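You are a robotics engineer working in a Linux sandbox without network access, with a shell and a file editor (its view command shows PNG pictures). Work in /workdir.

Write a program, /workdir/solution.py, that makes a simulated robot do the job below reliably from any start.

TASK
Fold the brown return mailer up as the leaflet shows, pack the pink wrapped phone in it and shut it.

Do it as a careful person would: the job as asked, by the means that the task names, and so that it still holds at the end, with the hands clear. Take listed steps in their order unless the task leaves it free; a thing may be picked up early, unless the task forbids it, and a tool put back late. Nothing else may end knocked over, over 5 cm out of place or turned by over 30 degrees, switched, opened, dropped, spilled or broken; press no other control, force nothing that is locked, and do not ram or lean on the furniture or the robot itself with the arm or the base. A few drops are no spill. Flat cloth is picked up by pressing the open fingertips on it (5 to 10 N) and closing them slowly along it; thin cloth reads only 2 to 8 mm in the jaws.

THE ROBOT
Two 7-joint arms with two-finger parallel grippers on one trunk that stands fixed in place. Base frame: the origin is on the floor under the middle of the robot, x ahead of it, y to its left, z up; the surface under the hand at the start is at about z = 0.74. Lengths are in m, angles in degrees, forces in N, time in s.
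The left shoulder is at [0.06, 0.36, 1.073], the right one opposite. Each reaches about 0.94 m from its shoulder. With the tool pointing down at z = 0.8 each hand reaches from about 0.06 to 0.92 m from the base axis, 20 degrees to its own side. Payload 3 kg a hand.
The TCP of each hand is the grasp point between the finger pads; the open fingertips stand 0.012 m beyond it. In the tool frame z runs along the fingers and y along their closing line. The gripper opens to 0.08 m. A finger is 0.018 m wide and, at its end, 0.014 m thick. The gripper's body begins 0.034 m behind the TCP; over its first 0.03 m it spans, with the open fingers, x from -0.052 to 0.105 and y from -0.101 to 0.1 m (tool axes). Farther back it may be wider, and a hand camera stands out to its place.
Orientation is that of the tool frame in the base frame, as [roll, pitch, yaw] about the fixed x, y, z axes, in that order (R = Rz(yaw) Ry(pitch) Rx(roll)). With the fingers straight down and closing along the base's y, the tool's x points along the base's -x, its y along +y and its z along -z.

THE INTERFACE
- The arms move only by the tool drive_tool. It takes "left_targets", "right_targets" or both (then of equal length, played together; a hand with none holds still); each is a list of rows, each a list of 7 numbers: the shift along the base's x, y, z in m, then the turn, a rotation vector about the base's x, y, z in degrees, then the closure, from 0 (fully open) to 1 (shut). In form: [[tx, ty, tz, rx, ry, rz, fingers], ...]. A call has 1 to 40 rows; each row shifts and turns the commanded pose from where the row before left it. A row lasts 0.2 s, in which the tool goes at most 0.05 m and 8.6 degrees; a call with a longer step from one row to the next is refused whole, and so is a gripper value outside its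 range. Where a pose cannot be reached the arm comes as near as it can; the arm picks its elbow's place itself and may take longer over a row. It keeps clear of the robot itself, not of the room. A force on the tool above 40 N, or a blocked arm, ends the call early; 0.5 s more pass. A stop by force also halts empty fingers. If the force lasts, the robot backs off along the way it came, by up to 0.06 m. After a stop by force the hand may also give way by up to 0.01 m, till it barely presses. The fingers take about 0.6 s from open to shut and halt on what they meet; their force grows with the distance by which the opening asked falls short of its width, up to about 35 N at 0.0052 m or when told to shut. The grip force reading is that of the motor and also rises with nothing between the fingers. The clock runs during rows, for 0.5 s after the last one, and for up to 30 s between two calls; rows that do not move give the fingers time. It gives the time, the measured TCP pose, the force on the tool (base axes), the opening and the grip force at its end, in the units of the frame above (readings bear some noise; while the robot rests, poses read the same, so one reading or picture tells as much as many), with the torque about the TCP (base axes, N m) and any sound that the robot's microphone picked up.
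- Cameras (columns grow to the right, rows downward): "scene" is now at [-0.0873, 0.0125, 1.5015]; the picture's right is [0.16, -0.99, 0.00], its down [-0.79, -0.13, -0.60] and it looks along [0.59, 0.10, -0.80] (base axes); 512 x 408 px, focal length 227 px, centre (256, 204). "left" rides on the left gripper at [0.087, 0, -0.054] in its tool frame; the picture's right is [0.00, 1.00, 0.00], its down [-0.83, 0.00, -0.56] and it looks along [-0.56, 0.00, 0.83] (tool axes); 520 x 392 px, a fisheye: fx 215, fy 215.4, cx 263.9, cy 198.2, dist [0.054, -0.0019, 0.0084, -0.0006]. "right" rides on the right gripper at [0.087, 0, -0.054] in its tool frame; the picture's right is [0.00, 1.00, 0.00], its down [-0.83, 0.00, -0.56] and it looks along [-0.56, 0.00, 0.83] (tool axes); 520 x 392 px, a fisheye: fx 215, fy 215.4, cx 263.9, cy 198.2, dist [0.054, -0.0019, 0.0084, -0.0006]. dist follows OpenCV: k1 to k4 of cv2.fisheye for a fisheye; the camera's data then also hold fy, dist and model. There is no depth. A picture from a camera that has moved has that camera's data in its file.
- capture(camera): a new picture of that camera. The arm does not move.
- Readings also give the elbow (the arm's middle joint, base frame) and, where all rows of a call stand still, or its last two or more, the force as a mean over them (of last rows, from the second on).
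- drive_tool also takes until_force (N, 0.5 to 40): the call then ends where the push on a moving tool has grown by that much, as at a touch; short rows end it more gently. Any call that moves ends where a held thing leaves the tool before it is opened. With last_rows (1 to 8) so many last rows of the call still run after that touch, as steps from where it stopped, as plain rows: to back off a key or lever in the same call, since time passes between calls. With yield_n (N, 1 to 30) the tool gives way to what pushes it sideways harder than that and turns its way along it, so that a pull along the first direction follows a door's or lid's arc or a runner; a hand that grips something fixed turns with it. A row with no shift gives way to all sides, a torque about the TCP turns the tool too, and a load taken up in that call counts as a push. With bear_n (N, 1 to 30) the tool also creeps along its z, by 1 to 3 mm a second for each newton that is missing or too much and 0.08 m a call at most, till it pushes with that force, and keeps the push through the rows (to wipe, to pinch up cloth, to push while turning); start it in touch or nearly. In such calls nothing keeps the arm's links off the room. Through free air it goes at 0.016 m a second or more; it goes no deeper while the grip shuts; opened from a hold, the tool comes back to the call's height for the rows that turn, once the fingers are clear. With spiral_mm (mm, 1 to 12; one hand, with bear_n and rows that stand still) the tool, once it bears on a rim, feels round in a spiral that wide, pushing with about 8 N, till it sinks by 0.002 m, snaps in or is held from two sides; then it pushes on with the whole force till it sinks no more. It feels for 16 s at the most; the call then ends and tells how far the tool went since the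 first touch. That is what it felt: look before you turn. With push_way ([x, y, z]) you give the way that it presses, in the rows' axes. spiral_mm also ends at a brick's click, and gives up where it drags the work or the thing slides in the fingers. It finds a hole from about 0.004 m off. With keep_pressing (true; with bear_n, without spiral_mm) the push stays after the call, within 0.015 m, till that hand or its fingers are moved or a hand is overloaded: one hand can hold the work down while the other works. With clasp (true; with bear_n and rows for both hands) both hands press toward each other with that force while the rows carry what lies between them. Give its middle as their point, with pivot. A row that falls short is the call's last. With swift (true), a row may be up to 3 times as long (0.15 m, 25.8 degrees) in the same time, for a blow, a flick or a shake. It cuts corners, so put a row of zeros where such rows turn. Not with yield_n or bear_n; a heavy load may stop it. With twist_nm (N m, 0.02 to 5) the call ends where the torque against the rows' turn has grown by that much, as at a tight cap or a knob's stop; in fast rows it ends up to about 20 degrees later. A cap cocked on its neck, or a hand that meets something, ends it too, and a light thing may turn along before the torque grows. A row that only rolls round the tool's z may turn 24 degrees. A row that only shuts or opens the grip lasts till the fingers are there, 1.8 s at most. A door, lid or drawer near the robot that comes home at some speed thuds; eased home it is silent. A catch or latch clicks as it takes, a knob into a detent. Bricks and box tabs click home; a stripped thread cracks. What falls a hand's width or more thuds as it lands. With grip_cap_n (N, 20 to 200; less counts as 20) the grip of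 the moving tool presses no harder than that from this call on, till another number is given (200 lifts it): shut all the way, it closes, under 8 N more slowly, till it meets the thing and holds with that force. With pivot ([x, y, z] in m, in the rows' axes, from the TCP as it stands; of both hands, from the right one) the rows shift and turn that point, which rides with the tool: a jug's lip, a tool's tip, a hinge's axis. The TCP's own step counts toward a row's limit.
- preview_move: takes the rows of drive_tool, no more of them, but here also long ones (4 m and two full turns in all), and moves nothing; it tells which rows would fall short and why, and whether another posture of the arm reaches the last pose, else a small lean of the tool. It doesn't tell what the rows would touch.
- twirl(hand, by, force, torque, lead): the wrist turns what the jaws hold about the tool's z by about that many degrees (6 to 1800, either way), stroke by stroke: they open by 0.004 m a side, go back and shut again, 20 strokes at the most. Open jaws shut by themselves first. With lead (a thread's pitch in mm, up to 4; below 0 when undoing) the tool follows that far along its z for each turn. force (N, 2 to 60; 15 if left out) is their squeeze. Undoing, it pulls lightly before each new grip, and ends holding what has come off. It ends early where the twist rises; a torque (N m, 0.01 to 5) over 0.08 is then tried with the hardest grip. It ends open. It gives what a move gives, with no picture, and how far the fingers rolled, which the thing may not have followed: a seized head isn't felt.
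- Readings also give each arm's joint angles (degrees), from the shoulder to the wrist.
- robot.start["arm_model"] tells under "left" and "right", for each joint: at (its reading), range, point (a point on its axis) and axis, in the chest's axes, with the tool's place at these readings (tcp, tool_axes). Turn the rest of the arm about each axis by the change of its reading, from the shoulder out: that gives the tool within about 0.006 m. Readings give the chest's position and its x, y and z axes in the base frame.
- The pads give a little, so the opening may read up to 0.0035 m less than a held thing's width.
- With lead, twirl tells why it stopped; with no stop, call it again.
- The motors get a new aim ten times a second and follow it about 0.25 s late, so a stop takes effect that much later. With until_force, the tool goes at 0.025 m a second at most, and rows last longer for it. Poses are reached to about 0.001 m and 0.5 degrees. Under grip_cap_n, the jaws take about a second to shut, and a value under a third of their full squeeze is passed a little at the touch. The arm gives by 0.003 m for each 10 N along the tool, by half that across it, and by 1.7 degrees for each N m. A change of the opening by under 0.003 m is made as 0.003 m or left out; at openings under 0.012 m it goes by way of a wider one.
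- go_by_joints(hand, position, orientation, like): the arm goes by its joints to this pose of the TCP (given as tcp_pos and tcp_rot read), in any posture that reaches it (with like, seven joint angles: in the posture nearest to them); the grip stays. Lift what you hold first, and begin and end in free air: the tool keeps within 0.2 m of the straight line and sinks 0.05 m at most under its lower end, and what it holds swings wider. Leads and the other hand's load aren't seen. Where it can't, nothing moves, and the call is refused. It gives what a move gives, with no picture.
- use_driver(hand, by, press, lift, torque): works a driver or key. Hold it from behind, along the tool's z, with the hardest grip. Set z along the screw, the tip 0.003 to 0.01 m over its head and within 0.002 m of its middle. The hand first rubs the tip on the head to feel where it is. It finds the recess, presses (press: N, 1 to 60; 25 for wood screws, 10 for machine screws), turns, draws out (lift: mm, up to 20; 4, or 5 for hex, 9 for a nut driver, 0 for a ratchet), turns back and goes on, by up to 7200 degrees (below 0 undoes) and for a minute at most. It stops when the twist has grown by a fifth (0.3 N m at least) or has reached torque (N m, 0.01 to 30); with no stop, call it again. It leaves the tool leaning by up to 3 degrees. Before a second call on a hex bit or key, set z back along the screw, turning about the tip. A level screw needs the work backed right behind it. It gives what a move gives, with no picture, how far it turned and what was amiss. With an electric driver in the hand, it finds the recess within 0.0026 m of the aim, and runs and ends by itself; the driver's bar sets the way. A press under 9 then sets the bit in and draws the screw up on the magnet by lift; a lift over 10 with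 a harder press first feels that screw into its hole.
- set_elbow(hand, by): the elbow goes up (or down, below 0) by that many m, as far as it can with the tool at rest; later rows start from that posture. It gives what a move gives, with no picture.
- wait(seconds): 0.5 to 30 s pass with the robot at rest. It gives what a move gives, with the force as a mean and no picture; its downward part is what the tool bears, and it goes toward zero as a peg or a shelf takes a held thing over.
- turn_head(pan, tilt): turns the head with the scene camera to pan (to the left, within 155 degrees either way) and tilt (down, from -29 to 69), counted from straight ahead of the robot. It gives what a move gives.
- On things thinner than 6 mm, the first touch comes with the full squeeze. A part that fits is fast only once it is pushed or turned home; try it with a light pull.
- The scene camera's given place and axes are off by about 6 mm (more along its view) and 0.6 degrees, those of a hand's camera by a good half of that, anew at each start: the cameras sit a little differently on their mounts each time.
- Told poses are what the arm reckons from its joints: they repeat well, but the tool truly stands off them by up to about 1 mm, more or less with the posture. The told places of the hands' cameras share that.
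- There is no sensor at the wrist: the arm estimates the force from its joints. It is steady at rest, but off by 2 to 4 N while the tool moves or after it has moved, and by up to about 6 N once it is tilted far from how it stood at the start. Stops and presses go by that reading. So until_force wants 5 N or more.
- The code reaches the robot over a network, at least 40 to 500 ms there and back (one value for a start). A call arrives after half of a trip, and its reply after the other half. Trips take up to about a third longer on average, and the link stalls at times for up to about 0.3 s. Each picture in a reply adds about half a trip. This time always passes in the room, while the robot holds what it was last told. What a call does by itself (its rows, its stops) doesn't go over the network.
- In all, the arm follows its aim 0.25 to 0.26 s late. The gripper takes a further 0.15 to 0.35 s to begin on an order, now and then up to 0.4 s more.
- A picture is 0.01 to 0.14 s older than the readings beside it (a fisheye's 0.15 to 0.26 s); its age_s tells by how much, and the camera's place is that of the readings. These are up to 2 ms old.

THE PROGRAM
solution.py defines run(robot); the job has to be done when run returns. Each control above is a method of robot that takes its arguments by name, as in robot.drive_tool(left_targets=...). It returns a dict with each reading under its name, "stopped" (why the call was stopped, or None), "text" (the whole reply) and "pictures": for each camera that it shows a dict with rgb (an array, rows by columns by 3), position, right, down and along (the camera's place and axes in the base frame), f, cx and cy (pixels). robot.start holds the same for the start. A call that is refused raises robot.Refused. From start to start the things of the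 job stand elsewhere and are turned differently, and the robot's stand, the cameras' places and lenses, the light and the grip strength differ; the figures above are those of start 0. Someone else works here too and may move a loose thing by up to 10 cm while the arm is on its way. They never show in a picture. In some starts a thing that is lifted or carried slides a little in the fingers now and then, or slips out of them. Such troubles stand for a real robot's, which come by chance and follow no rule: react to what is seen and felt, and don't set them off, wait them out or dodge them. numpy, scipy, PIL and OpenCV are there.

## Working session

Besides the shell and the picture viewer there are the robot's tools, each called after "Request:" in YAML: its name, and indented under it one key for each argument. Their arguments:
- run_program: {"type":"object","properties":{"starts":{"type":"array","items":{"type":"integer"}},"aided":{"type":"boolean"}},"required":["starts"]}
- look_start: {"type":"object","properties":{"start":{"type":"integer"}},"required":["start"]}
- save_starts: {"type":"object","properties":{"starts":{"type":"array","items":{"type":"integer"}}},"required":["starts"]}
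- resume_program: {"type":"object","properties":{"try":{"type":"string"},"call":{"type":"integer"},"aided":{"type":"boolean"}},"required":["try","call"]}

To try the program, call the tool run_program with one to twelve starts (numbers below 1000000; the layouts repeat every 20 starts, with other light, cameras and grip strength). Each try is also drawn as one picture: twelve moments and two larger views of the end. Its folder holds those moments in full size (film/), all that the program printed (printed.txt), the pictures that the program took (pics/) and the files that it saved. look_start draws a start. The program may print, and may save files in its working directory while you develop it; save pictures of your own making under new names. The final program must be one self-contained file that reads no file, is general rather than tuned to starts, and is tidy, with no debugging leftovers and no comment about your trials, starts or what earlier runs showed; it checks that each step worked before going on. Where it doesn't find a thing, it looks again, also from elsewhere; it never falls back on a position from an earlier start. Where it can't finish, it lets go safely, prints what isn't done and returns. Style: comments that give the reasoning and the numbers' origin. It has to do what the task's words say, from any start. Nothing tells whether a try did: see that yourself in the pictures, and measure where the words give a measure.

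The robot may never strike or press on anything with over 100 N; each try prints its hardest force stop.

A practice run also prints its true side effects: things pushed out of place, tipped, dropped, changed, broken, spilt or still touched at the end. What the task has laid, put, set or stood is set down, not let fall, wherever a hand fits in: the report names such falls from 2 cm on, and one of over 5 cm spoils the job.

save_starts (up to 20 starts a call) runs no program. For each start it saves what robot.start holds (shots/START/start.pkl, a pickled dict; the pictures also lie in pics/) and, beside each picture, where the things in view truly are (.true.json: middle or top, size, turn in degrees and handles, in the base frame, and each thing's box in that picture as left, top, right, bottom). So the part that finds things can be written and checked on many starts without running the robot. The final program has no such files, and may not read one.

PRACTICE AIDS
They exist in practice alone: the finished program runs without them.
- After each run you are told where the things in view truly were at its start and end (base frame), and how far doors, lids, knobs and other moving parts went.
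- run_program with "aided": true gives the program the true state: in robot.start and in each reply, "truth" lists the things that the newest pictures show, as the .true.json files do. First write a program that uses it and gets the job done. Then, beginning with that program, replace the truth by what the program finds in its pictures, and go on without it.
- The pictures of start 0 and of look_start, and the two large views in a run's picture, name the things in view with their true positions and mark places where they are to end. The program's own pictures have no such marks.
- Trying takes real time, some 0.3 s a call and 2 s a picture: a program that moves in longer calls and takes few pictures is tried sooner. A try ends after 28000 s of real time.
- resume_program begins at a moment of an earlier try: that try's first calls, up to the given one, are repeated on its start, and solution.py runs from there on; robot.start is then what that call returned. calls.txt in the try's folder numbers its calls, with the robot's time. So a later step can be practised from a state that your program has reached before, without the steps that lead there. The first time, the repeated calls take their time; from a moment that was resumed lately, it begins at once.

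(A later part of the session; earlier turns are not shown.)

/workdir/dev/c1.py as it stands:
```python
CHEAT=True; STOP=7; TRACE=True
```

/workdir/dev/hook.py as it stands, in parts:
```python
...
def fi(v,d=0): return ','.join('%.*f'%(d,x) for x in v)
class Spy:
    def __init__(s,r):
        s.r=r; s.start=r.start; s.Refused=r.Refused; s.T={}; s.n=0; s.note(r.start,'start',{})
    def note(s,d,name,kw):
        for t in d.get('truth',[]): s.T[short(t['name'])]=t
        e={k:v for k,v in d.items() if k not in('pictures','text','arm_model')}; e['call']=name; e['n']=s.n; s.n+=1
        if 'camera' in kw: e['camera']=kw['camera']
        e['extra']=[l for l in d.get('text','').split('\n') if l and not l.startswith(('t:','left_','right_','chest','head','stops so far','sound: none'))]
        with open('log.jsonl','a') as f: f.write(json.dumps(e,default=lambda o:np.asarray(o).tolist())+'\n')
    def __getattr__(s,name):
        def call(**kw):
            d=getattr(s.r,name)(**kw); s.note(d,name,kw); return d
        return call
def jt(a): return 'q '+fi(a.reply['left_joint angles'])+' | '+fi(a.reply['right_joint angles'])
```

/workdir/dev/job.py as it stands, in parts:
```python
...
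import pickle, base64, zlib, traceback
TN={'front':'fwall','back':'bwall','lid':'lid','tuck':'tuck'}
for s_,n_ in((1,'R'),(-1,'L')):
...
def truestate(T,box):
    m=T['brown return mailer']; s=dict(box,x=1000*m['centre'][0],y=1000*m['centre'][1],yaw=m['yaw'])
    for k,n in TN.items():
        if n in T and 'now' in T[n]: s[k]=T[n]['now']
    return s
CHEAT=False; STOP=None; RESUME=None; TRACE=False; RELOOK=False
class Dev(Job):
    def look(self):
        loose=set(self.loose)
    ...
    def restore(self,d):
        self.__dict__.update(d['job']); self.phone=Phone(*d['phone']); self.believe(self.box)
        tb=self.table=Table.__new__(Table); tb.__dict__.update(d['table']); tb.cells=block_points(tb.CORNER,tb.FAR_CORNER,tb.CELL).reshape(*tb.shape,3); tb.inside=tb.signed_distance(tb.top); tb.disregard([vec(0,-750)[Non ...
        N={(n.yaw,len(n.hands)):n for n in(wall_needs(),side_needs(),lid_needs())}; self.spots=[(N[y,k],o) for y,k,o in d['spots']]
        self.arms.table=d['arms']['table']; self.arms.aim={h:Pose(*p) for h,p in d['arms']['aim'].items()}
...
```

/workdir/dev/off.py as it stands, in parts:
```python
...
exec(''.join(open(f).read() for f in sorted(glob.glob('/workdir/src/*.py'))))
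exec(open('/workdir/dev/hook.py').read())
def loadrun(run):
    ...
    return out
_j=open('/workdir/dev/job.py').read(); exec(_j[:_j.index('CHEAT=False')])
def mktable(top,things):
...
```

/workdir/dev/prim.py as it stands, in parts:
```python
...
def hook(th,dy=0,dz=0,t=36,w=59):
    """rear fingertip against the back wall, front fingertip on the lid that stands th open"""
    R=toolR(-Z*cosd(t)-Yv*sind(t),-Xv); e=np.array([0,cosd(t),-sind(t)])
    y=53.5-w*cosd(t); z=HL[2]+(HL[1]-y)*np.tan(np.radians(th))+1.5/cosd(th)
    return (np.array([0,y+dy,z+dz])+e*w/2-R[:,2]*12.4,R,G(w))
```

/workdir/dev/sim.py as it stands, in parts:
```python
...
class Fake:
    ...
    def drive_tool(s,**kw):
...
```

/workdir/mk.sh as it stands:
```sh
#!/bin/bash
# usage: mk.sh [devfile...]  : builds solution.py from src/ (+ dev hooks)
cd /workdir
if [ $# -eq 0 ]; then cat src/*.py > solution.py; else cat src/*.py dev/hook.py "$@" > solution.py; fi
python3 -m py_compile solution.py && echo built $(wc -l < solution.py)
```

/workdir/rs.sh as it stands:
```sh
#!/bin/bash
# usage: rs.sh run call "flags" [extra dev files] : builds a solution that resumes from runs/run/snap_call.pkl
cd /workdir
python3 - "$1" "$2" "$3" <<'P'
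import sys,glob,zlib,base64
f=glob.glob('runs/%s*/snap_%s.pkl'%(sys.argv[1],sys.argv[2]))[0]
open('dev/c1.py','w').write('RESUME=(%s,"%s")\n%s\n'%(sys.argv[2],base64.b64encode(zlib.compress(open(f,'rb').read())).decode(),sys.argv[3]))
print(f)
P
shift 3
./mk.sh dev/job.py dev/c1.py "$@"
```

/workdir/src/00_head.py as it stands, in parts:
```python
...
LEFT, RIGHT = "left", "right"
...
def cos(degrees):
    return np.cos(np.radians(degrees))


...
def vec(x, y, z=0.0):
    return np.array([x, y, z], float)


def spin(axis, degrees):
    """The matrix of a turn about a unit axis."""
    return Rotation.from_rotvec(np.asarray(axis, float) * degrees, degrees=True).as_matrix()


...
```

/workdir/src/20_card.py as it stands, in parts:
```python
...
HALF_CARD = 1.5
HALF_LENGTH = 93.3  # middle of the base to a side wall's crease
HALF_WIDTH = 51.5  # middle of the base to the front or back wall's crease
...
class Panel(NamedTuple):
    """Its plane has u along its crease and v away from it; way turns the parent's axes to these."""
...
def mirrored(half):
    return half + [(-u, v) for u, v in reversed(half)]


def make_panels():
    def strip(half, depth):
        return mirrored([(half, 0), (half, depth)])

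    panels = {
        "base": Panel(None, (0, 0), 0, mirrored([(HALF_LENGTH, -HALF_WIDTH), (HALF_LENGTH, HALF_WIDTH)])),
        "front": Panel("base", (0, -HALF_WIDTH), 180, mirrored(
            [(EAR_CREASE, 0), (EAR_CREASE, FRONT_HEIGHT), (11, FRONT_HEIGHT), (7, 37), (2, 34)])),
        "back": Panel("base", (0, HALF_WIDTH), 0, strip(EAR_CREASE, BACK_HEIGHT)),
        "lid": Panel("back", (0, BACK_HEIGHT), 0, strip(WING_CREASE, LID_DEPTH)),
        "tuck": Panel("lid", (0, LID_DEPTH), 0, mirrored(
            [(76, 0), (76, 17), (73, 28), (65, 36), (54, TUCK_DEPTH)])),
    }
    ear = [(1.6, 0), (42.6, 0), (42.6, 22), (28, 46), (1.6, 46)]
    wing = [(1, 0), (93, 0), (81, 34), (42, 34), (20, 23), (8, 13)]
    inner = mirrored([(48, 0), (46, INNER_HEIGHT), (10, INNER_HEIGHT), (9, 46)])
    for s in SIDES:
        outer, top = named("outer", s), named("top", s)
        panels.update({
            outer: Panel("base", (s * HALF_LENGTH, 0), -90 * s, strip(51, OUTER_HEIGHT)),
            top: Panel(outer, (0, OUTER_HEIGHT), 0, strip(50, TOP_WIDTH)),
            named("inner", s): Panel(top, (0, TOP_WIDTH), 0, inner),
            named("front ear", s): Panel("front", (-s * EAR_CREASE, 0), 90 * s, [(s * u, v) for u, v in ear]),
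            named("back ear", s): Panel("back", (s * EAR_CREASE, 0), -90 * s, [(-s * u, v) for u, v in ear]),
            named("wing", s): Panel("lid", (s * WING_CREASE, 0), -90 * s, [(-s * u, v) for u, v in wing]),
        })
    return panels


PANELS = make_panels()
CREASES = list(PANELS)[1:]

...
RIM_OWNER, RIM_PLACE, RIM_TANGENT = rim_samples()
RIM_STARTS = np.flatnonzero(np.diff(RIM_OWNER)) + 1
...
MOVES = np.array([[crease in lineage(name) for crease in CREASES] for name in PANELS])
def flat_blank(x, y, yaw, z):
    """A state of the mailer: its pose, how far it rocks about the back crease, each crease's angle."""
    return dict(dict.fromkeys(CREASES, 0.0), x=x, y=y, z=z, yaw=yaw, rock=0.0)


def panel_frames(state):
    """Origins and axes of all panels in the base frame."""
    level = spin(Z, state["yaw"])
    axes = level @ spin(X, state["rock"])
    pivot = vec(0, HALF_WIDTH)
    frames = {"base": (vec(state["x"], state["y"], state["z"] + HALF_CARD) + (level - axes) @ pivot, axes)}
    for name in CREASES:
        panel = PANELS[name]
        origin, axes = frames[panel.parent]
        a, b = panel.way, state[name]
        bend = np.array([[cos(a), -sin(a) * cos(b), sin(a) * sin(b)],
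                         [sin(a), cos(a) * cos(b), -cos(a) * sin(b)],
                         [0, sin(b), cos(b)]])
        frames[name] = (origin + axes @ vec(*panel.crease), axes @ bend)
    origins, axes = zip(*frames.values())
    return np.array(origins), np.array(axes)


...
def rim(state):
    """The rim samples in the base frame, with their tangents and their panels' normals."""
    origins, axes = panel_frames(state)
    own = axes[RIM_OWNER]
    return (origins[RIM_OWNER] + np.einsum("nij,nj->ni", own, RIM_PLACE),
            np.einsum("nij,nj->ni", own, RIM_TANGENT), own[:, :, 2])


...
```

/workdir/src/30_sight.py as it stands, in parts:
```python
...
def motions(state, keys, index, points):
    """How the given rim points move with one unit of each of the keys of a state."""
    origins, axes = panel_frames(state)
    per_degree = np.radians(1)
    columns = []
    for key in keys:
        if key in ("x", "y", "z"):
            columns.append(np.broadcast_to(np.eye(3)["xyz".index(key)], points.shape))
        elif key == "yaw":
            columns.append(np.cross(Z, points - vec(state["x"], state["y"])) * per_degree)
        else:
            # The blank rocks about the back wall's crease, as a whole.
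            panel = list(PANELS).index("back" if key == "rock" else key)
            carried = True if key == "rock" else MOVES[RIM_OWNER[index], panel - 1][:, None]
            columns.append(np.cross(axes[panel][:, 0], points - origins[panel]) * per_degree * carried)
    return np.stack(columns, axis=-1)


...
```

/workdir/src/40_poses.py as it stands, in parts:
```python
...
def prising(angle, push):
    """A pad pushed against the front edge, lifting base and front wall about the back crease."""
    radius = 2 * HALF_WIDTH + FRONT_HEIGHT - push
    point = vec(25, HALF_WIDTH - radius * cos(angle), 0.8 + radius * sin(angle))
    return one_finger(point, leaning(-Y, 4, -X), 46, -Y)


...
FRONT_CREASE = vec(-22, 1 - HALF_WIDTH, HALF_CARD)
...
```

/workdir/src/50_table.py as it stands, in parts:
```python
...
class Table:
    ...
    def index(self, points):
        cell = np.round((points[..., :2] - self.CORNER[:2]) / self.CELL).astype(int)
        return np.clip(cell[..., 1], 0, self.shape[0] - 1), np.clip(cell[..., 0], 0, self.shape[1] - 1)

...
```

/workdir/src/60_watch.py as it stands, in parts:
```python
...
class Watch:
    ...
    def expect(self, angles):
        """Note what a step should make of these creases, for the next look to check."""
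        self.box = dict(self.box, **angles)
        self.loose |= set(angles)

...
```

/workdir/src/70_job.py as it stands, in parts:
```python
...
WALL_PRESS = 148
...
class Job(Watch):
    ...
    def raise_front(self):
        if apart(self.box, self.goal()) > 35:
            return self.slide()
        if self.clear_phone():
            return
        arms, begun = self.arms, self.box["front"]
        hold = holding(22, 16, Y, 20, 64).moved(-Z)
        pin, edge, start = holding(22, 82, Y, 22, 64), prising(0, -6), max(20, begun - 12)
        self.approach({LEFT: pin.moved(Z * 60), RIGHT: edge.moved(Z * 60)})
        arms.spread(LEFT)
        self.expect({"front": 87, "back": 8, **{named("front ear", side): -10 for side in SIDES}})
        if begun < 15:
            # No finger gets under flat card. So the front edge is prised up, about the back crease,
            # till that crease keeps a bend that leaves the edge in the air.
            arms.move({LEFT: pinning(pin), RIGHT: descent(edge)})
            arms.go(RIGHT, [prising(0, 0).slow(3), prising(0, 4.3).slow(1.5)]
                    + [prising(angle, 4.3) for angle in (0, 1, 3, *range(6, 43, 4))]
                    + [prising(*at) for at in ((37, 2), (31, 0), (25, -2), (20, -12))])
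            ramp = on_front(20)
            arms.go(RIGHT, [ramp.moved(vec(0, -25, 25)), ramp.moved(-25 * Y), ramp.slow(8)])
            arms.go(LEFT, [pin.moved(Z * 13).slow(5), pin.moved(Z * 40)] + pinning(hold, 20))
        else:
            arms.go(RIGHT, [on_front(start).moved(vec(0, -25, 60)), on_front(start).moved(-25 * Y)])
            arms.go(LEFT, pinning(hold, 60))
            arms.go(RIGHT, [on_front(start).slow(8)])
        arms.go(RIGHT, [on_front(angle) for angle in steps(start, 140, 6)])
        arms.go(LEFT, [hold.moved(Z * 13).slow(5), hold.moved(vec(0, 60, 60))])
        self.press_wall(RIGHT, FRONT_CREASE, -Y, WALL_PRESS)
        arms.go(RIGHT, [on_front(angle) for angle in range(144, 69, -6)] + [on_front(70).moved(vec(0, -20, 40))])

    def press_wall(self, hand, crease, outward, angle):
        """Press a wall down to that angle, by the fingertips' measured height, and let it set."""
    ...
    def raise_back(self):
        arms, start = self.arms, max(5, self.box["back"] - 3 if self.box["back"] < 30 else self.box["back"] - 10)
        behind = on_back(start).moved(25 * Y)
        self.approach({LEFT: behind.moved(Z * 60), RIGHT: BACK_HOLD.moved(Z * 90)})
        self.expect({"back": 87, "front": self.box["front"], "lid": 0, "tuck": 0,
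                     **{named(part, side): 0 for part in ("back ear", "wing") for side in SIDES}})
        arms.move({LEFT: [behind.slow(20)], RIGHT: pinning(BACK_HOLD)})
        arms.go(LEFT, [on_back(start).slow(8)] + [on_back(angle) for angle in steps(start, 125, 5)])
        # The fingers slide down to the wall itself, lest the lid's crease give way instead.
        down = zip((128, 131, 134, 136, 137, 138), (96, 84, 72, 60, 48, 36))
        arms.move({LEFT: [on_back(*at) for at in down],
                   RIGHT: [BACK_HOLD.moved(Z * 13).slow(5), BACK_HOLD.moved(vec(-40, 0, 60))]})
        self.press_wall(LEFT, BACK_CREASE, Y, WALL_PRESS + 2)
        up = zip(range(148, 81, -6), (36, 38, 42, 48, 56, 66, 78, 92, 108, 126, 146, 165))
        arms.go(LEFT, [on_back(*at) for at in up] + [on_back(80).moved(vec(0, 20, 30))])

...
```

```bash
cd /workdir; python3 - <<'P'
def sub(f,a,b,n=1):
    s=open(f).read(); assert s.count(a)>=1,(f,a); 
    if n==1: assert s.count(a)==1,(f,a,s.count(a))
    open(f,'w').write(s.replace(a,b))
f='src/20_card.py'
sub(f,'''    panels = {
        "base": Panel(None, (0, 0), 0, mirrored([(HALF_LENGTH, -HALF_WIDTH), (HALF_LENGTH, HALF_WIDTH)])),
        "front": Panel("base", (0, -HALF_WIDTH), 180, mirrored(''','''    # The blank can rock about its back crease, so base and back wall are each hinged to the table.
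    panels = {
        "base": Panel(None, (0, HALF_WIDTH), 180, strip(HALF_LENGTH, 2 * HALF_WIDTH)),
        "front": Panel("base", (0, 2 * HALF_WIDTH), 0, mirrored(''')
sub(f,'''"back": Panel("base", (0, HALF_WIDTH), 0,''','''"back": Panel(None, (0, HALF_WIDTH), 0,''')
sub(f,'''outer: Panel("base", (s * HALF_LENGTH, 0), -90 * s,''','''outer: Panel("base", (-s * HALF_LENGTH, HALF_WIDTH), 90 * s,''')
sub(f,"CREASES = list(PANELS)[1:]","CREASES = list(PANELS)  # each goes by the name of the panel that it turns")
sub(f,'''    """A state of the mailer: its pose, how far it rocks about the back crease, each crease's angle."""
    return dict(dict.fromkeys(CREASES, 0.0), x=x, y=y, z=z, yaw=yaw, rock=0.0)''','''    """A state of the mailer: its pose and each crease's angle."""
    return dict(dict.fromkeys(CREASES, 0.0), x=x, y=y, z=z, yaw=yaw)''')
sub(f,'''    level = spin(Z, state["yaw"])
    axes = level @ spin(X, state["rock"])
    pivot = vec(0, HALF_WIDTH)
    frames = {"base": (vec(state["x"], state["y"], state["z"] + HALF_CARD) + (level - axes) @ pivot, axes)}
    for name in CREASES:
        panel = PANELS[name]
''','''    frames = {None: (vec(state["x"], state["y"], state["z"] + HALF_CARD), spin(Z, state["yaw"]))}
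    for name, panel in PANELS.items():
''')
sub(f,'''    origins, axes = zip(*frames.values())
''','''    origins, axes = zip(*(frames[name] for name in PANELS))
''')
f='src/30_sight.py'
sub(f,'''            # The blank rocks about the back wall's crease, as a whole.
            panel = list(PANELS).index("back" if key == "rock" else key)
            carried = True if key == "rock" else MOVES[RIM_OWNER[index], panel - 1][:, None]
''','''            panel = CREASES.index(key)
            carried = MOVES[RIM_OWNER[index], panel][:, None]
''')
f='src/70_job.py'
sub(f,'''self.expect({"front": 87, "back": 8, **''','''self.expect({"front": 87, "base": 10, "back": 0, **''')
sub(f,'''        arms, start = self.arms, max(5, self.box["back"] - 3 if self.box["back"] < 30 else self.box["back"] - 10)
''','''        arms, begun = self.arms, self.box["back"] + self.box["base"]
        start = max(5, begun - (3 if begun < 30 else 10))
''')
sub(f,'''self.expect({"back": 87, "front": self.box["front"],''','''self.expect({"back": 87, "base": 0, "front": self.box["front"],''')
sub(f,'''[prising(*at) for at in ((37, 2), (31, 0), (25, -2), (20, -12))])''','''[prising(*at) for at in ((37, 4.3), (31, 4), (25, 3), (20, 1.5), (17, -1), (17, -12))])''')
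sub(f,"self.press_wall(RIGHT, FRONT_CREASE, -Y, WALL_PRESS)","self.press_wall(RIGHT, FRONT_CREASE, -Y, WALL_PRESS + 5)")
f='dev/job.py'
sub(f,"TN={'front'","TN={'base':'base','front'")
sub(f,'''        if n in T and 'now' in T[n]: s[k]=T[n]['now']
''','''        if n in T and 'now' in T[n]: s[k]=T[n]['now']
    s['base']=max(0,np.degrees(np.arcsin(np.clip((1000*m['centre'][2]-741.4)/51.5,-1,1))))
    if s['base']<1.5: s['base']=0
    s['back']-=s['base']; d=spin(Z,s['yaw'])@Y*51.5*(1-cos(s['base'])); s['x']-=d[0]; s['y']-=d[1]
''')
sub(f,"self.__dict__.update(d['job']);","self.__dict__.update(d['job']); self.box.setdefault('base',0.0);")
f='dev/hook.py'
sub(f,'''        def call(**kw):
''','''        def call(**kw):
            if name=='drive_tool' and s.n in SPLIT:
                k=SPLIT[s.n]; N=len(kw.get('left_targets') or kw['right_targets'])
                for i in range(0,N,k):
                    d=s.r.drive_tool(**{a:(b[i:i+k] if a.endswith('targets') else b) for a,b in kw.items()}); s.note(d,name,kw)
                    if d['stopped']: break
                return d
''')
sub(f,"class Spy:","SPLIT={}\nclass Spy:")
P
grep -n rock src/*.py dev/sim*.py; python3 - <<'P'
exec(open('/workdir/dev/off.py').read())
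s=flat_blank(0,0,0,0); P=rim(s)[0]
for n,p in zip(PANELS,np.split(P,RIM_STARTS)): print(n,p.min(0),p.max(0))
import json
for l in open('/workdir/runs/094_start17/log.jsonl'):
    e=json.loads(l)
    if e['n']==47: print([t for t in e['truth'] if t['name']=='brown return mailer'])
P
./rs.sh 094 47 "CHEAT=True; STOP=5; TRACE=True; SPLIT={9:2}"
```

```text
src/20_card.py:42:    # The blank can rock about its back crease, so base and back wall are each hinged to the table.
base [-93.3 -51.5   1.5] [93.3 51.5  1.5]
front [-90.  -95.5   1.5] [ 90.  -51.5   1.5]
back [-90.   51.5   1.5] [90.  96.5  1.5]
lid [-82.   96.5   1.5] [ 82.  196.3   1.5]
tuck [-76.  196.3   1.5] [ 76.  235.3   1.5]
outer +1 [ 93.3 -51.    1.5] [138.4  51.    1.5]
top +1 [138.4 -50.    1.5] [145.2  50.    1.5]
inner +1 [145.2 -48.    1.5] [191.2  48.    1.5]
front ear +1 [ 90.  -94.1   1.5] [136.  -53.1   1.5]
back ear +1 [90.  53.1  1.5] [136.   94.1   1.5]
wing +1 [82.  97.5  1.5] [116.  189.5   1.5]
outer -1 [-138.4  -51.     1.5] [-93.3  51.    1.5]
top -1 [-145.2  -50.     1.5] [-138.4   50.     1.5]
inner -1 [-191.2  -48.     1.5] [-145.2   48.     1.5]
front ear -1 [-136.   -94.1    1.5] [-90.  -53.1   1.5]
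back ear -1 [-136.    53.1    1.5] [-90.   94.1   1.5]
wing -1 [-116.    97.5    1.5] [-82.  189.5   1.5]
[{'name': 'brown return mailer', 'centre': [0.46, 0.11, 0.742], 'size': [0.186, 0.103, 0.003], 'yaw': 0.0, 'tilt': 0, 'foot_top_z': [0.74, 0.743]}]
runs/094_start17/snap_47.pkl
built 1890
```

Request:
resume_program:
  try: "094_start17"
  call: 47
  aided: true

```text
start 17: the program ran to its end; ended at 215 s after 75 calls; force stops 0; side effects: none; picture: runs/095_start17/film.png
truly, at the start (base frame, m): brown return mailer middle [0.426, 0.065, 0.741], turned -17.0 degrees; pink wrapped phone middle [0.539, -0.114, 0.751], turned 156.0 degrees; brown return mailer inside top [0.427, 0.068, 0.743], turned -17.0 degrees; red front shell middle [0.564, -0.318, 0.751], turned -90.0 degrees; white keypad middle [0.424, -0.318, 0.756], turned -90.0 degrees; brown return mailer right front ear middle [0.512, -0.038, 0.741], turned to -0.0 degrees (shut 90.0, open 0.0); green keypad board middle [0.564, -0.403, 0.754], turned -90.0 degrees; small display middle [0.424, -0.403, 0.755], turned -90.0 degrees; large parts board middle [0.507, -0.403, 0.746], turned -90.0 degrees; brown return mailer front wall middle [0.405, -0.006, 0.741], turned to 0.0 degrees (shut 90.0, open 0.0); brown return mailer tuck flap middle [0.49, 0.27, 0.741], turned to -0.0 degrees (shut 90.0, open 0.0); brown return mailer right inner wall middle [0.586, 0.016, 0.741], turned to 0.0 degrees (shut 90.0, open 0.0); brown return mailer right wall top middle [0.562, 0.023, 0.741], turned to 0.0 degrees (shut 90.0, open 0.0); brown return mailer lid middle [0.469, 0.205, 0.741], turned to -0.0 degrees (shut 90.0, open 0.0); brown return mailer right outer wall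 middle [0.537, 0.03, 0.741], turned to -0.0 degrees (shut 90.0, open 0.0); brown return mailer left lid wing middle [0.376, 0.235, 0.741], turned to 0.0 degrees (shut 90.0, open 0.0)
truly, at the end (base frame, m): brown return mailer middle [0.465, 0.088, 0.741], turned -90.0 degrees; pink wrapped phone middle [0.664, -0.187, 0.751], turned 180.0 degrees; brown return mailer inside top [0.469, 0.088, 0.743], turned -90.0 degrees; brown return mailer right lid wing middle [0.517, -0.01, 0.838], turned to 0.2 degrees (shut 90.0, open 0.0); brown return mailer left lid wing middle [0.518, 0.186, 0.838], turned to 0.1 degrees (shut 90.0, open 0.0); brown return mailer tuck flap middle [0.518, 0.088, 0.905], turned to 0.3 degrees (shut 90.0, open 0.0); brown return mailer lid middle [0.517, 0.088, 0.836], turned to 0.4 degrees (shut 90.0, open 0.0); brown return mailer right back ear middle [0.523, -0.023, 0.763], turned to -18.2 degrees (shut 90.0, open 0.0); brown return mailer left back ear middle [0.524, 0.199, 0.763], turned to -18.2 degrees (shut 90.0, open 0.0); brown return mailer left front ear middle [0.408, 0.199, 0.762], turned to -11.7 degrees (shut 90.0, open 0.0); brown return mailer right front ear middle [0.407, -0.023, 0.762], turned to -11.7 degrees (shut 90.0, open 0.0); brown return mailer left inner wall middle [0.465, 0.255, 0.742], turned to 0.2 degrees (shut 90.0, open 0.0); brown return mailer right inner wall middle [0.465, -0.079, 0.742], turned to -0.0 degrees (shut 90.0, open 0.0); brown return mailer left wall top middle [0.465, 0.23, 0.742], turned to -0.2 degrees (shut 90.0, open 0.0); brown return mailer right wall top middle [0.465, -0.054, 0.742], turned to 0.0 degrees (shut 90.0, open 0.0); brown return mailer left outer wall middle [0.465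, 0.204, 0.742], turned to 0.1 degrees (shut 90.0, open 0.0)
truly, parts that move: brown return mailer right front ear turns from 90 (shut) to 0 (open) degrees: -0 at the start, -29.4 to -0 on the way, -11.7 at the end; brown return mailer front wall turns from 90 (shut) to 0 (open) degrees: 0 at the start, 0 to 149.6 on the way, 86.3 at the end; brown return mailer tuck flap turns from 90 (shut) to 0 (open) degrees: -0 at the start, -0 to 1.4 on the way, 0.3 at the end; brown return mailer right inner wall turns from 90 (shut) to 0 (open) degrees: 0 at the start, 0 to 0 on the way, -0 at the end; brown return mailer right wall top turns from 90 (shut) to 0 (open) degrees: 0 at the start, 0 to 0 on the way, 0 at the end; brown return mailer lid turns from 90 (shut) to 0 (open) degrees: -0 at the start, -0 to 8.1 on the way, 0.4 at the end; brown return mailer right outer wall turns from 90 (shut) to 0 (open) degrees: -0 at the start, -0 to 2.1 on the way, 0.3 at the end; brown return mailer left lid wing turns from 90 (shut) to 0 (open) degrees: 0 at the start, 0 to 0.1 on the way, 0.1 at the end
2 slide the blank to a free spot
3 raise the front wall
  look n39 t140 460,134,0 err 0.0,0.3,0.4 s0.90 base=14/14 fwall=86/87 bwall=0/-1 Rfear=-9/-12 Lfear=-9/-12
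    q -15,-16,19,153,25,44,-106 | 3,5,37,134,11,35,-58
4 raise the back wall
  look n58 t190 460,108,1 err -0.4,0.8,0.5 s0.78 base=0/0 fwall=85/86 bwall=90/89 lid=-1/0 tuck=2/1 Rbear=-17/-18 Rwing=-3/0 Lbear=-16/-18 Lwing=1/0
    q -28,-17,32,153,31,45,-109 | 46,3,-6,135,16,35,-63
5 turn the box to face the robot
  glance -0.4,0.8,0.5 -> -1.6,-1.4,0.2
  look n75 t215 464,89,-90 err -0.8,1.4,-0.2 s0.82 
    q -26,-13,38,149,30,43,-100 | 18,0,15,138,17,36,-71
t 214.9 q -26,-13,38,149,30,43,-100 | 18,0,15,138,17,36,-71
```

```bash
cd /workdir; python3 tmp/lg.py 095 7 75 | cut -c1-170; ls runs/095*/; ./rs.sh 095 122 "CHEAT=True; STOP=9; TRACE=True"
```

```text
7 set_ 77 l:22,79,69 F-1,-2,0 w64 r:24,-79,75 F-0,-1,-1 w46  | 460,110,0
8 driv 80 l:23,79,17 F-7,-1,25 w64 r:24,-79,15 F2,-1,-0 w46  | 460,110,0
9 driv 81 r:24,-74,15 F0,-4,-0 w46  | 460,110,0
10 driv 82 l:23,79,17 F-7,-0,25 w64 r:25,-73,15 F-0,-8,0 w47  | 460,110,0
11 driv 83 l:22,79,17 F-6,0,25 w64 r:24,-74,15 F1,-10,1 w47  | 461,111,0
12 driv 84 l:22,79,17 F-7,1,25 w64 r:24,-74,21 F3,-10,-2 w47  bwall=2 | 461,111,0
13 driv 85 l:22,79,18 F-7,0,25 w64 r:24,-72,38 F3,-10,-1 w47  bwall=8 fwall=2 | 461,111,0
14 driv 86 l:22,77,18 F-7,1,26 w64 r:24,-69,58 F1,-9,-0 w47  bwall=15 fwall=6 | 461,113,0
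15 driv 86 l:22,75,18 F-6,0,24 w64 r:24,-63,78 F1,-9,2 w47  bwall=23 | 461,115,0
16 driv 88 l:22,72,18 F-5,2,24 w64 r:24,-56,95 F1,-10,3 w47  bwall=31 | 461,118,0
17 driv 89 l:22,67,18 F-5,2,25 w64 r:24,-48,112 F-1,-10,4 w47  bwall=39 Rout=2 Lout=2 | 461,123,0
18 driv 90 l:22,73,18 F-6,2,25 w64 r:24,-59,90 F-1,-10,4 w47  bwall=28 | 461,117,0
19 driv 91 l:22,76,18 F-6,2,25 w64 r:24,-68,65 F2,-4,-0 w46  bwall=19 fwall=2 | 461,114,0
20 driv 92 l:22,78,18 F-5,2,25 w64 r:23,-80,62 F1,0,-2 w46  bwall=14 | 461,112,0
21 driv 96 l:22,78,18 F-6,1,25 w64 r:-23,-104,16 F1,-0,-1 w70  | 461,112,0
22 driv 99 l:21,10,18 F-6,-2,28 w64 r:-23,-105,15 F1,-2,-5 w70  fwall=18 | 461,112,0
23 driv 104 r:-23,-41,34 F-0,-3,4 w70  fwall=135 | 461,112,0
24 driv 105 l:21,68,68 F0,-1,2 w64 r:-23,-43,33 F-0,-1,4 w70  | 461,114,0
25 driv 107 l:21,63,68 F0,-1,1 w64 r:-22,-40,33 F-1,-1,8 w70  fwall=139 Lfear=-5 Lout=0 Rout=0 Rfear=-5 | 461,119,0
26 driv 108 l:21,63,68 F0,-0,1 w64 r:-22,-39,32 F-1,-0,14 w70  fwall=141 Lfear=-9 Rfear=-9 | 461,119,0
27 driv 109 r:-22,-38,31 F-2,0,16 w70  fwall=143 Lfear=-14 Rfear=-14 | 461,119,0
28 driv 110 r:-22,-38,30 F-2,0,19 w70  fwall=146 Lfear=-19 Rfear=-19 | 461,119,0
29 driv 112 r:-22,-37,28 F-3,1,24 w70  fwall=148 Lfear=-25 Rfear=-25 | 461,119,0
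30 driv 112 r:-22,-36,28 F-3,2,27 w70  fwall=150 Lfear=-29 Rfear=-29 | 461,119,0
31 driv 114 r:-22,-40,29 F1,-1,5 w70  fwall=144 Lfear=-24 Rfear=-24 | 461,119,0
32 wait 130 r:-22,-40,29 F0,-2,5 w70  Lfear=-20 Rfear=-20 | 461,119,0
33 driv 133 l:22,48,68 F-1,-0,1 w64 r:-22,-123,80 F0,1,-2 w70  fwall=87 Lfear=-12 Rfear=-12 | 460,135,0
34 set_ 135 l:22,47,68 F0,0,0 w64 r:-22,-123,80 F1,0,-1 w70  | 460,135,0 left hand out of reach, approached as far as the arm can: row 1
35 set_ 138 l:22,48,68 F-1,0,-0 w64 r:-22,-124,80 F1,0,-0 w70  | 460,135,0 right hand out of reach, approached as far as the arm can: row 1
36 driv 140 l:0,183,220 F-2,-1,-1 w80 r:0,-137,220 F0,-0,-1 w80  | 460,135,0
40 go_b 143 r:0,-137,220 F0,0,-1 w80  | 460,135,0
41 driv 147 l:-32,266,92 F-1,-0,-0 w70 r:-156,-3,99 F0,-0,-2 w72  | 460,135,0
45 driv 151 l:-32,268,32 F-1,-1,-1 w70 r:-155,0,17 F0,-8,18 w72  | 460,133,0
46 driv 157 l:-29,6,98 F-0,1,4 w70 r:-155,1,17 F-0,-8,19 w72  lid=8 bwall=120 | 460,133,0
47 driv 159 l:-31,37,36 F-1,-1,10 w70 r:-195,-7,69 F1,-0,-1 w72  bwall=138 lid=0 Lbear=-3 Rbear=-3 | 460,136,-1
48 driv 161 l:-31,34,34 F-2,2,18 w70  bwall=143 Lbear=-12 Rbear=-12 | 460,136,-1
49 driv 162 l:-31,33,33 F-4,-0,22 w70  bwall=146 Lbear=-20 Rbear=-20 | 460,136,-1
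50 driv 163 l:-30,33,31 F-3,-4,25 w70  bwall=148 Lbear=-26 Rbear=-26 | 460,136,-1
51 driv 164 l:-30,32,30 F-4,-4,29 w70  bwall=150 Lbear=-33 Rbear=-33 | 460,136,-1
52 driv 165 l:-30,32,30 F0,-4,12 w70  Lbear=-36 Rbear=-36 | 460,136,-1
53 wait 181 l:-31,33,30 F0,-3,12 w70  | 460,136,-1
54 driv 185 l:-31,145,200 F-1,-2,3 w70 r:-195,26,69 F1,-1,-2 w72  Lbear=-18 bwall=89 Rbear=-18 | 460,107,0
55 driv 190 l:-0,202,220 F-0,-2,-1 w80 r:-0,-119,220 F0,-1,-1 w80  | 460,107,0
59 driv 194 l:-30,273,334 F-1,0,-1 w80 r:0,-119,220 F-0,-0,-1 w80  | 460,107,0
60 go_b 196 l:-30,273,334 F-1,-0,-1 w80 r:0,-119,220 F-1,-0,-1 w80  | 460,107,0
61 driv 200 l:-30,273,334 F1,-1,-2 w80 r:-1,53,222 F0,-0,-1 w50  | 460,107,0
65 driv 202 r:-2,50,178 F1,-0,-0 w50  | 460,107,0
66 driv 203 l:-29,275,334 F1,-1,-2 w80 r:-1,52,177 F1,-1,-0 w3  | 459,105,0
67 driv 204 l:-30,275,334 F1,-1,-2 w80 r:-2,52,193 F-0,-1,-2 w3  bwall=81 | 460,105,0
68 driv 208 l:-291,-35,334 F0,1,-3 w80 r:-1,52,192 F0,0,-1 w3  | 465,89,-90
69 driv 210 l:-292,-35,334 F0,1,-2 w80 r:-2,52,177 F1,-0,1 w3  bwall=89 | 465,88,-90
70 driv 212 l:-292,-35,334 F-0,1,-2 w80 r:-1,52,177 F0,-1,0 w50  | 465,88,-90
71 driv 212 r:-1,52,223 F1,1,-1 w50  | 465,88,-90
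72 driv 215 l:-162,13,219 F1,-1,-2 w80 r:158,13,220 F-0,0,-0 w80  | 465,88,-90
calls.txt
film
film.png
log.jsonl
looks.pkl
pics
printed.txt
snap_105.pkl
snap_122.pkl
snap_86.pkl
solution.py
runs/095_start17/snap_122.pkl
built 1890
```

Request:
resume_program:
  try: "095_start17"
  call: 122
  aided: true

```text
start 17: the program ran to its end; ended at 478 s after 135 calls; force stops 0; side effects: none; picture: runs/096_start17/film.png
truly, at the start (base frame, m): brown return mailer middle [0.426, 0.065, 0.741], turned -17.0 degrees; pink wrapped phone middle [0.539, -0.114, 0.751], turned 156.0 degrees; brown return mailer inside top [0.427, 0.068, 0.743], turned -17.0 degrees; red front shell middle [0.564, -0.318, 0.751], turned -90.0 degrees; white keypad middle [0.424, -0.318, 0.756], turned -90.0 degrees; brown return mailer right front ear middle [0.512, -0.038, 0.741], turned to -0.0 degrees (shut 90.0, open 0.0); green keypad board middle [0.564, -0.403, 0.754], turned -90.0 degrees; small display middle [0.424, -0.403, 0.755], turned -90.0 degrees; large parts board middle [0.507, -0.403, 0.746], turned -90.0 degrees; brown return mailer front wall middle [0.405, -0.006, 0.741], turned to 0.0 degrees (shut 90.0, open 0.0); brown return mailer tuck flap middle [0.49, 0.27, 0.741], turned to -0.0 degrees (shut 90.0, open 0.0); brown return mailer right inner wall middle [0.586, 0.016, 0.741], turned to 0.0 degrees (shut 90.0, open 0.0); brown return mailer right wall top middle [0.562, 0.023, 0.741], turned to 0.0 degrees (shut 90.0, open 0.0); brown return mailer lid middle [0.469, 0.205, 0.741], turned to -0.0 degrees (shut 90.0, open 0.0); brown return mailer right outer wall middle [0.537, 0.03, 0.741], turned to -0.0 degrees (shut 90.0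, open 0.0); brown return mailer left lid wing middle [0.376, 0.235, 0.741], turned to 0.0 degrees (shut 90.0, open 0.0)
truly, at the end (base frame, m): brown return mailer middle [0.462, 0.09, 0.741], turned -91.0 degrees; pink wrapped phone middle [0.664, -0.187, 0.751], turned 180.0 degrees; brown return mailer inside top [0.466, 0.09, 0.743], turned -91.0 degrees; brown return mailer right lid wing middle [0.515, -0.009, 0.838], turned to -0.2 degrees (shut 90.0, open 0.0); brown return mailer left lid wing middle [0.518, 0.187, 0.838], turned to -0.4 degrees (shut 90.0, open 0.0); brown return mailer tuck flap middle [0.518, 0.089, 0.905], turned to 1.0 degrees (shut 90.0, open 0.0); brown return mailer right wall top middle [0.461, -0.001, 0.787], turned to 83.6 degrees (shut 90.0, open 0.0); brown return mailer left wall top middle [0.464, 0.18, 0.787], turned to 88.3 degrees (shut 90.0, open 0.0); brown return mailer lid middle [0.516, 0.089, 0.836], turned to -1.3 degrees (shut 90.0, open 0.0); brown return mailer right outer wall middle [0.461, -0.004, 0.764], turned to 89.4 degrees (shut 90.0, open 0.0); brown return mailer left outer wall middle [0.464, 0.183, 0.764], turned to 89.3 degrees (shut 90.0, open 0.0); brown return mailer right inner wall middle [0.461, 0.003, 0.766], turned to 95.4 degrees (shut 90.0, open 0.0); brown return mailer left inner wall middle [0.464, 0.176, 0.765], turned to 90.8 degrees (shut 90.0, open 0.0); brown return mailer back wall middle [0.514, 0.089, 0.764], turned to 89.3 degrees (shut 90.0, open 0.0); brown return mailer front wall middle [0.41, 0.091, 0.764], turned to 89.0 degrees (shut 90.0, open 0.0); white keypad middle [0.424, -0.318, 0.756], turned -90.0 degrees
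truly, parts that move: brown return mailer right front ear turns from 90 (shut) to 0 (open) degrees: -0 at the start, -29.4 to 165.2 on the way, 89.4 at the end; brown return mailer front wall turns from 90 (shut) to 0 (open) degrees: 0 at the start, 0 to 149.6 on the way, 89 at the end; brown return mailer tuck flap turns from 90 (shut) to 0 (open) degrees: -0 at the start, -0 to 1.4 on the way, 1 at the end; brown return mailer right inner wall turns from 90 (shut) to 0 (open) degrees: 0 at the start, 0 to 106.7 on the way, 95.4 at the end; brown return mailer right wall top turns from 90 (shut) to 0 (open) degrees: 0 at the start, 0 to 99.3 on the way, 83.6 at the end; brown return mailer lid turns from 90 (shut) to 0 (open) degrees: -0 at the start, -1.6 to 8.1 on the way, -1.3 at the end; brown return mailer right outer wall turns from 90 (shut) to 0 (open) degrees: -0 at the start, -0 to 90.5 on the way, 89.4 at the end; brown return mailer left lid wing turns from 90 (shut) to 0 (open) degrees: 0 at the start, -0.4 to 0.1 on the way, -0.4 at the end
5 turn the box to face the robot
6 fold the ears in
  look n22 t263 464,89,-90 err -0.7,1.4,-0.3 s0.86 fwall=78/78 bwall=75/75 Rfear=90/86 Rbear=88/86
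    q -5,-10,17,148,22,41,-95 | 42,1,-9,137,18,36,-71
7 fold the ears in
  look n43 t313 465,90,-90 err -1.0,1.5,-0.4 s0.86 fwall=78/79 bwall=76/75 Rfear=90/86 Lfear=93/89 Lbear=89/83
    q 83,-31,-74,148,-28,42,-59 | 48,1,-16,137,17,37,-71
8 roll the side walls over
  glance -1.0,1.5,-0.4 -> -1.4,1.6,-0.6
  look n91 t404 463,89,-91 err -0.6,0.2,0.0 s0.90 fwall=88/88 bwall=89/88 lid=-2/-1 Rout=90/89 Rtop=100/84 Rinn=91/95 Rbear=85/89 Lbear=88/83
   cheat
    q 48,-14,-38,150,6,39,-84 | -21,2,55,137,15,36,-68
9 roll the side walls over
  look n135 t478 462,91,-91 err -0.5,0.6,-0.2 s0.89 fwall=89/89 bwall=89/89 lid=-1/-1 Lout=89/89 Ltop=64/88 Linn=98/91 Lbear=83/89
   cheat
    q 140,17,-128,148,36,46,-105 | -19,-0,52,138,17,36,-71
t 478.0 q 140,17,-128,148,36,46,-105 | -19,-0,52,138,17,36,-71
```

```bash
cd /workdir; ls runs/096*/ | grep snap; python3 tmp/lg.py 096 0 135 -q | grep -E "go_b|set_|click" | cut -c1-210; ./rs.sh 096 257 "CHEAT=True; TRACE=True"
```

```text
snap_144.pkl
snap_165.pkl
snap_213.pkl
snap_257.pkl
1 go_b 217 l:-163,13,220 F1,-1,-0 w80 q-12,-11,24,149,25,42,-97  | 465,88,-90
2 go_b 218 l:-162,13,220 F2,-0,-0 w80 q-12,-11,24,149,25,42,-97  | 465,88,-90
18 set_ 259 l:-161,-22,138 F2,-0,-1 w76 q-33,-6,52,161,8,15,11  | 465,88,-90 left hand out of reach, approached as far as the arm can: row 1
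23 go_b 266 l:-161,21,220 F1,-2,-2 w80 q24,-10,-13,148,15,39,-90 r:158,19,220 F0,0,-1 w80 q42,1,-9,137,18,36,-71  | 465,88,-90
24 go_b 268 l:-161,21,220 F1,-2,-2 w80 q24,-10,-13,148,15,40,-90 r:158,19,220 F0,1,-1 w80 q42,1,-9,137,18,36,-71  | 465,88,-90
44 go_b 318 l:-161,16,221 F-0,-0,-0 w80 q-12,-11,24,148,24,41,-96 r:159,18,220 F-1,1,-1 w80 q48,1,-16,137,17,37,-71  | 466,88,-90
45 go_b 320 l:-161,16,220 F-1,-1,0 w80 q-11,-11,24,148,25,41,-97  | 466,88,-90
51 set_ 327 l:-48,-53,36 F2,0,1 w48 q93,34,-56,147,100,42,-140 r:230,-25,122 F-0,0,-1 w0 q50,6,-22,149,69,28,-125  | 466,88,-90
61 set_ 352 l:-47,-53,37 F0,-1,3 w3 q92,34,-55,147,100,42,-140 r:228,2,35 F-0,0,-1 w44 q-27,35,41,143,-50,11,58  | 465,89,-91
78 driv 386 l:-47,-53,36 F1,-1,2 w3 q92,34,-55,147,100,41,-140 r:90,0,22 F3,0,3 w10 q-0,41,38,123,-50,32,76  | 465,89,-91 heard: click
86 set_ 398 l:-64,-54,78 F1,1,-1 w40 q79,15,-45,151,84,27,-135 r:174,-6,141 F0,1,0 w0 q-28,17,61,140,-27,34,55  | 464,89,-91 left hand out of reach, approached as far as the arm can: row 1
87 set_ 399 l:-64,-54,78 F1,1,-0 w40 q79,15,-46,151,84,28,-135 r:174,-6,141 F-0,0,-0 w0 q-22,14,55,140,-22,33,51  | 464,89,-91 right hand out of reach, approached as far as the arm can: row 1
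92 go_b 408 l:-170,12,221 F0,-0,0 w80 q-12,-12,24,149,26,42,-99  | 464,89,-91
93 go_b 409 l:-170,12,221 F1,-1,0 w80 q-12,-12,23,149,26,42,-99 r:152,18,220 F-0,1,-1 w80 q-1,1,34,137,16,36,-69  | 464,89,-91
99 set_ 416 l:-232,-22,123 F2,-1,-0 w0 q-11,1,10,154,50,38,-136 r:46,-53,36 F0,2,-0 w48 q1,41,34,130,-69,3,5  | 464,89,-91
107 set_ 434 l:-228,0,34 F1,0,-4 w44 q63,32,-52,145,79,40,-58 r:46,-53,37 F-2,0,6 w3 q0,41,35,131,-68,4,4  | 463,89,-91
120 driv 456 l:-90,-0,25 F-0,-1,-3 w16 q73,32,-39,141,58,23,-18 r:45,-53,37 F-0,1,-1 w3 q0,42,35,131,-68,3,4  | 463,89,-91 heard: click
129 set_ 470 l:-175,-7,141 F0,-1,-1 w0 q118,8,-101,154,18,28,-0 r:63,-54,79 F-1,1,-0 w40 q-11,37,45,137,-61,7,-4  | 462,90,-91 left hand out of reach, approached as far as the arm can: row 1
130 set_ 472 l:-175,-7,141 F2,-1,-2 w0 q118,8,-101,154,18,28,-0 r:63,-53,79 F-1,0,0 w40 q9,26,37,142,15,-0,-64  | 462,90,-91 right hand out of reach, approached as far as the arm can: row 1
runs/096_start17/snap_257.pkl
built 1890
```

Request:
resume_program:
  try: "096_start17"
  call: 257
  aided: true

```text
start 17: the program ran to its end; ended at 608 s after 101 calls; force stops 1, the hardest at 40 N; side effects: none; picture: runs/097_start17/film.png
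truly, at the start (base frame, m): brown return mailer middle [0.426, 0.065, 0.741], turned -17.0 degrees; pink wrapped phone middle [0.539, -0.114, 0.751], turned 156.0 degrees; brown return mailer inside top [0.427, 0.068, 0.743], turned -17.0 degrees; red front shell middle [0.564, -0.318, 0.751], turned -90.0 degrees; white keypad middle [0.424, -0.318, 0.756], turned -90.0 degrees; brown return mailer right front ear middle [0.512, -0.038, 0.741], turned to -0.0 degrees (shut 90.0, open 0.0); green keypad board middle [0.564, -0.403, 0.754], turned -90.0 degrees; small display middle [0.424, -0.403, 0.755], turned -90.0 degrees; large parts board middle [0.507, -0.403, 0.746], turned -90.0 degrees; brown return mailer front wall middle [0.405, -0.006, 0.741], turned to 0.0 degrees (shut 90.0, open 0.0); brown return mailer tuck flap middle [0.49, 0.27, 0.741], turned to -0.0 degrees (shut 90.0, open 0.0); brown return mailer right inner wall middle [0.586, 0.016, 0.741], turned to 0.0 degrees (shut 90.0, open 0.0); brown return mailer right wall top middle [0.562, 0.023, 0.741], turned to 0.0 degrees (shut 90.0, open 0.0); brown return mailer lid middle [0.469, 0.205, 0.741], turned to -0.0 degrees (shut 90.0, open 0.0); brown return mailer right outer wall middle [0.537, 0.03, 0.741], turned to -0.0 degrees (shut 90.0, open 0.0); brown return mailer left lid wing middle [0.376, 0.235, 0.741], turned to 0.0 degrees (shut 90.0, open 0.0)
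truly, at the end (base frame, m): brown return mailer middle [0.459, 0.089, 0.741], turned -91.0 degrees; pink wrapped phone middle [0.384, 0.076, 0.768], turned -90.0 degrees; brown return mailer inside top [0.463, 0.089, 0.743], turned -91.0 degrees; brown return mailer right lid wing middle [0.511, -0.01, 0.838], turned to -0.2 degrees (shut 90.0, open 0.0); brown return mailer left lid wing middle [0.514, 0.186, 0.838], turned to -0.4 degrees (shut 90.0, open 0.0); brown return mailer tuck flap middle [0.514, 0.088, 0.905], turned to 1.0 degrees (shut 90.0, open 0.0); brown return mailer right wall top middle [0.458, -0.001, 0.787], turned to 83.6 degrees (shut 90.0, open 0.0); brown return mailer left wall top middle [0.461, 0.179, 0.787], turned to 88.3 degrees (shut 90.0, open 0.0); brown return mailer lid middle [0.512, 0.088, 0.836], turned to -0.8 degrees (shut 90.0, open 0.0); brown return mailer right outer wall middle [0.458, -0.005, 0.764], turned to 89.4 degrees (shut 90.0, open 0.0); brown return mailer left outer wall middle [0.461, 0.182, 0.764], turned to 89.3 degrees (shut 90.0, open 0.0); brown return mailer right inner wall middle [0.458, 0.002, 0.766], turned to 95.4 degrees (shut 90.0, open 0.0); brown return mailer left inner wall middle [0.461, 0.175, 0.765], turned to 90.8 degrees (shut 90.0, open 0.0); brown return mailer back wall middle [0.511, 0.088, 0.764], turned to 89.5 degrees (shut 90.0, open 0.0); brown return mailer front wall middle [0.407, 0.09, 0.764], turned to 89.2 degrees (shut 90.0, open 0.0); white keypad middle [0.424, -0.318, 0.756], turned -90.0 degrees
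truly, parts that move: brown return mailer right front ear turns from 90 (shut) to 0 (open) degrees: -0 at the start, -11.7 to 165.2 on the way, 89.4 at the end; brown return mailer front wall turns from 90 (shut) to 0 (open) degrees: 0 at the start, 0 to 89.2 on the way, 89.2 at the end; brown return mailer tuck flap turns from 90 (shut) to 0 (open) degrees: -0 at the start, -0 to 1.1 on the way, 1 at the end; brown return mailer right inner wall turns from 90 (shut) to 0 (open) degrees: 0 at the start, 0 to 106.7 on the way, 95.4 at the end; brown return mailer right wall top turns from 90 (shut) to 0 (open) degrees: 0 at the start, 0 to 99.3 on the way, 83.6 at the end; brown return mailer lid turns from 90 (shut) to 0 (open) degrees: -0 at the start, -1.5 to 4.1 on the way, -0.8 at the end; brown return mailer right outer wall turns from 90 (shut) to 0 (open) degrees: -0 at the start, -0 to 90.5 on the way, 89.4 at the end; brown return mailer left lid wing turns from 90 (shut) to 0 (open) degrees: 0 at the start, -0.4 to 0.1 on the way, -0.4 at the end
9 roll the side walls over
10 pack the phone
Trying again to pack the phone: a pose is out of reach
  look n26 t526 460,90,-91 err -1.0,0.4,0.0 s0.80 lid=-2/-1
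    q -13,-10,25,148,25,42,-97 | -22,1,55,138,15,36,-70
Trying again to pack the phone: stopped in row 4 (left hand): the force on the tool passed its limit at 40 N (the readings are from after the stop); the commanded pose is now the measured one
  look n39 t539 461,90,-91 err -0.1,0.4,0.0 s0.80 Rfear=85/89 Rbear=85/89
    q -10,-12,23,150,25,42,-97 | -22,-1,55,139,18,36,-71
Trying again to pack the phone: the phone is not to be seen
  look n70 t574 460,90,-91 err -0.1,1.2,-0.1 s0.78 Rfear=83/89 Rbear=84/89
    q -12,-12,25,150,26,42,-98 | -4,-1,37,139,18,36,-70
Trying again to pack the phone: the phone is not to be seen
  look n101 t608 460,90,-91 err 0.6,0.8,-0.1 s0.79 Rfear=82/89 Rbear=83/89 Lbear=85/89
    q -19,-13,32,150,29,42,-99 | 11,-1,22,139,18,36,-70
NOT DONE pack the phone it does not work after several tries
t 607.9 q -19,-13,32,150,29,42,-99 | 11,-1,22,139,18,36,-70
```

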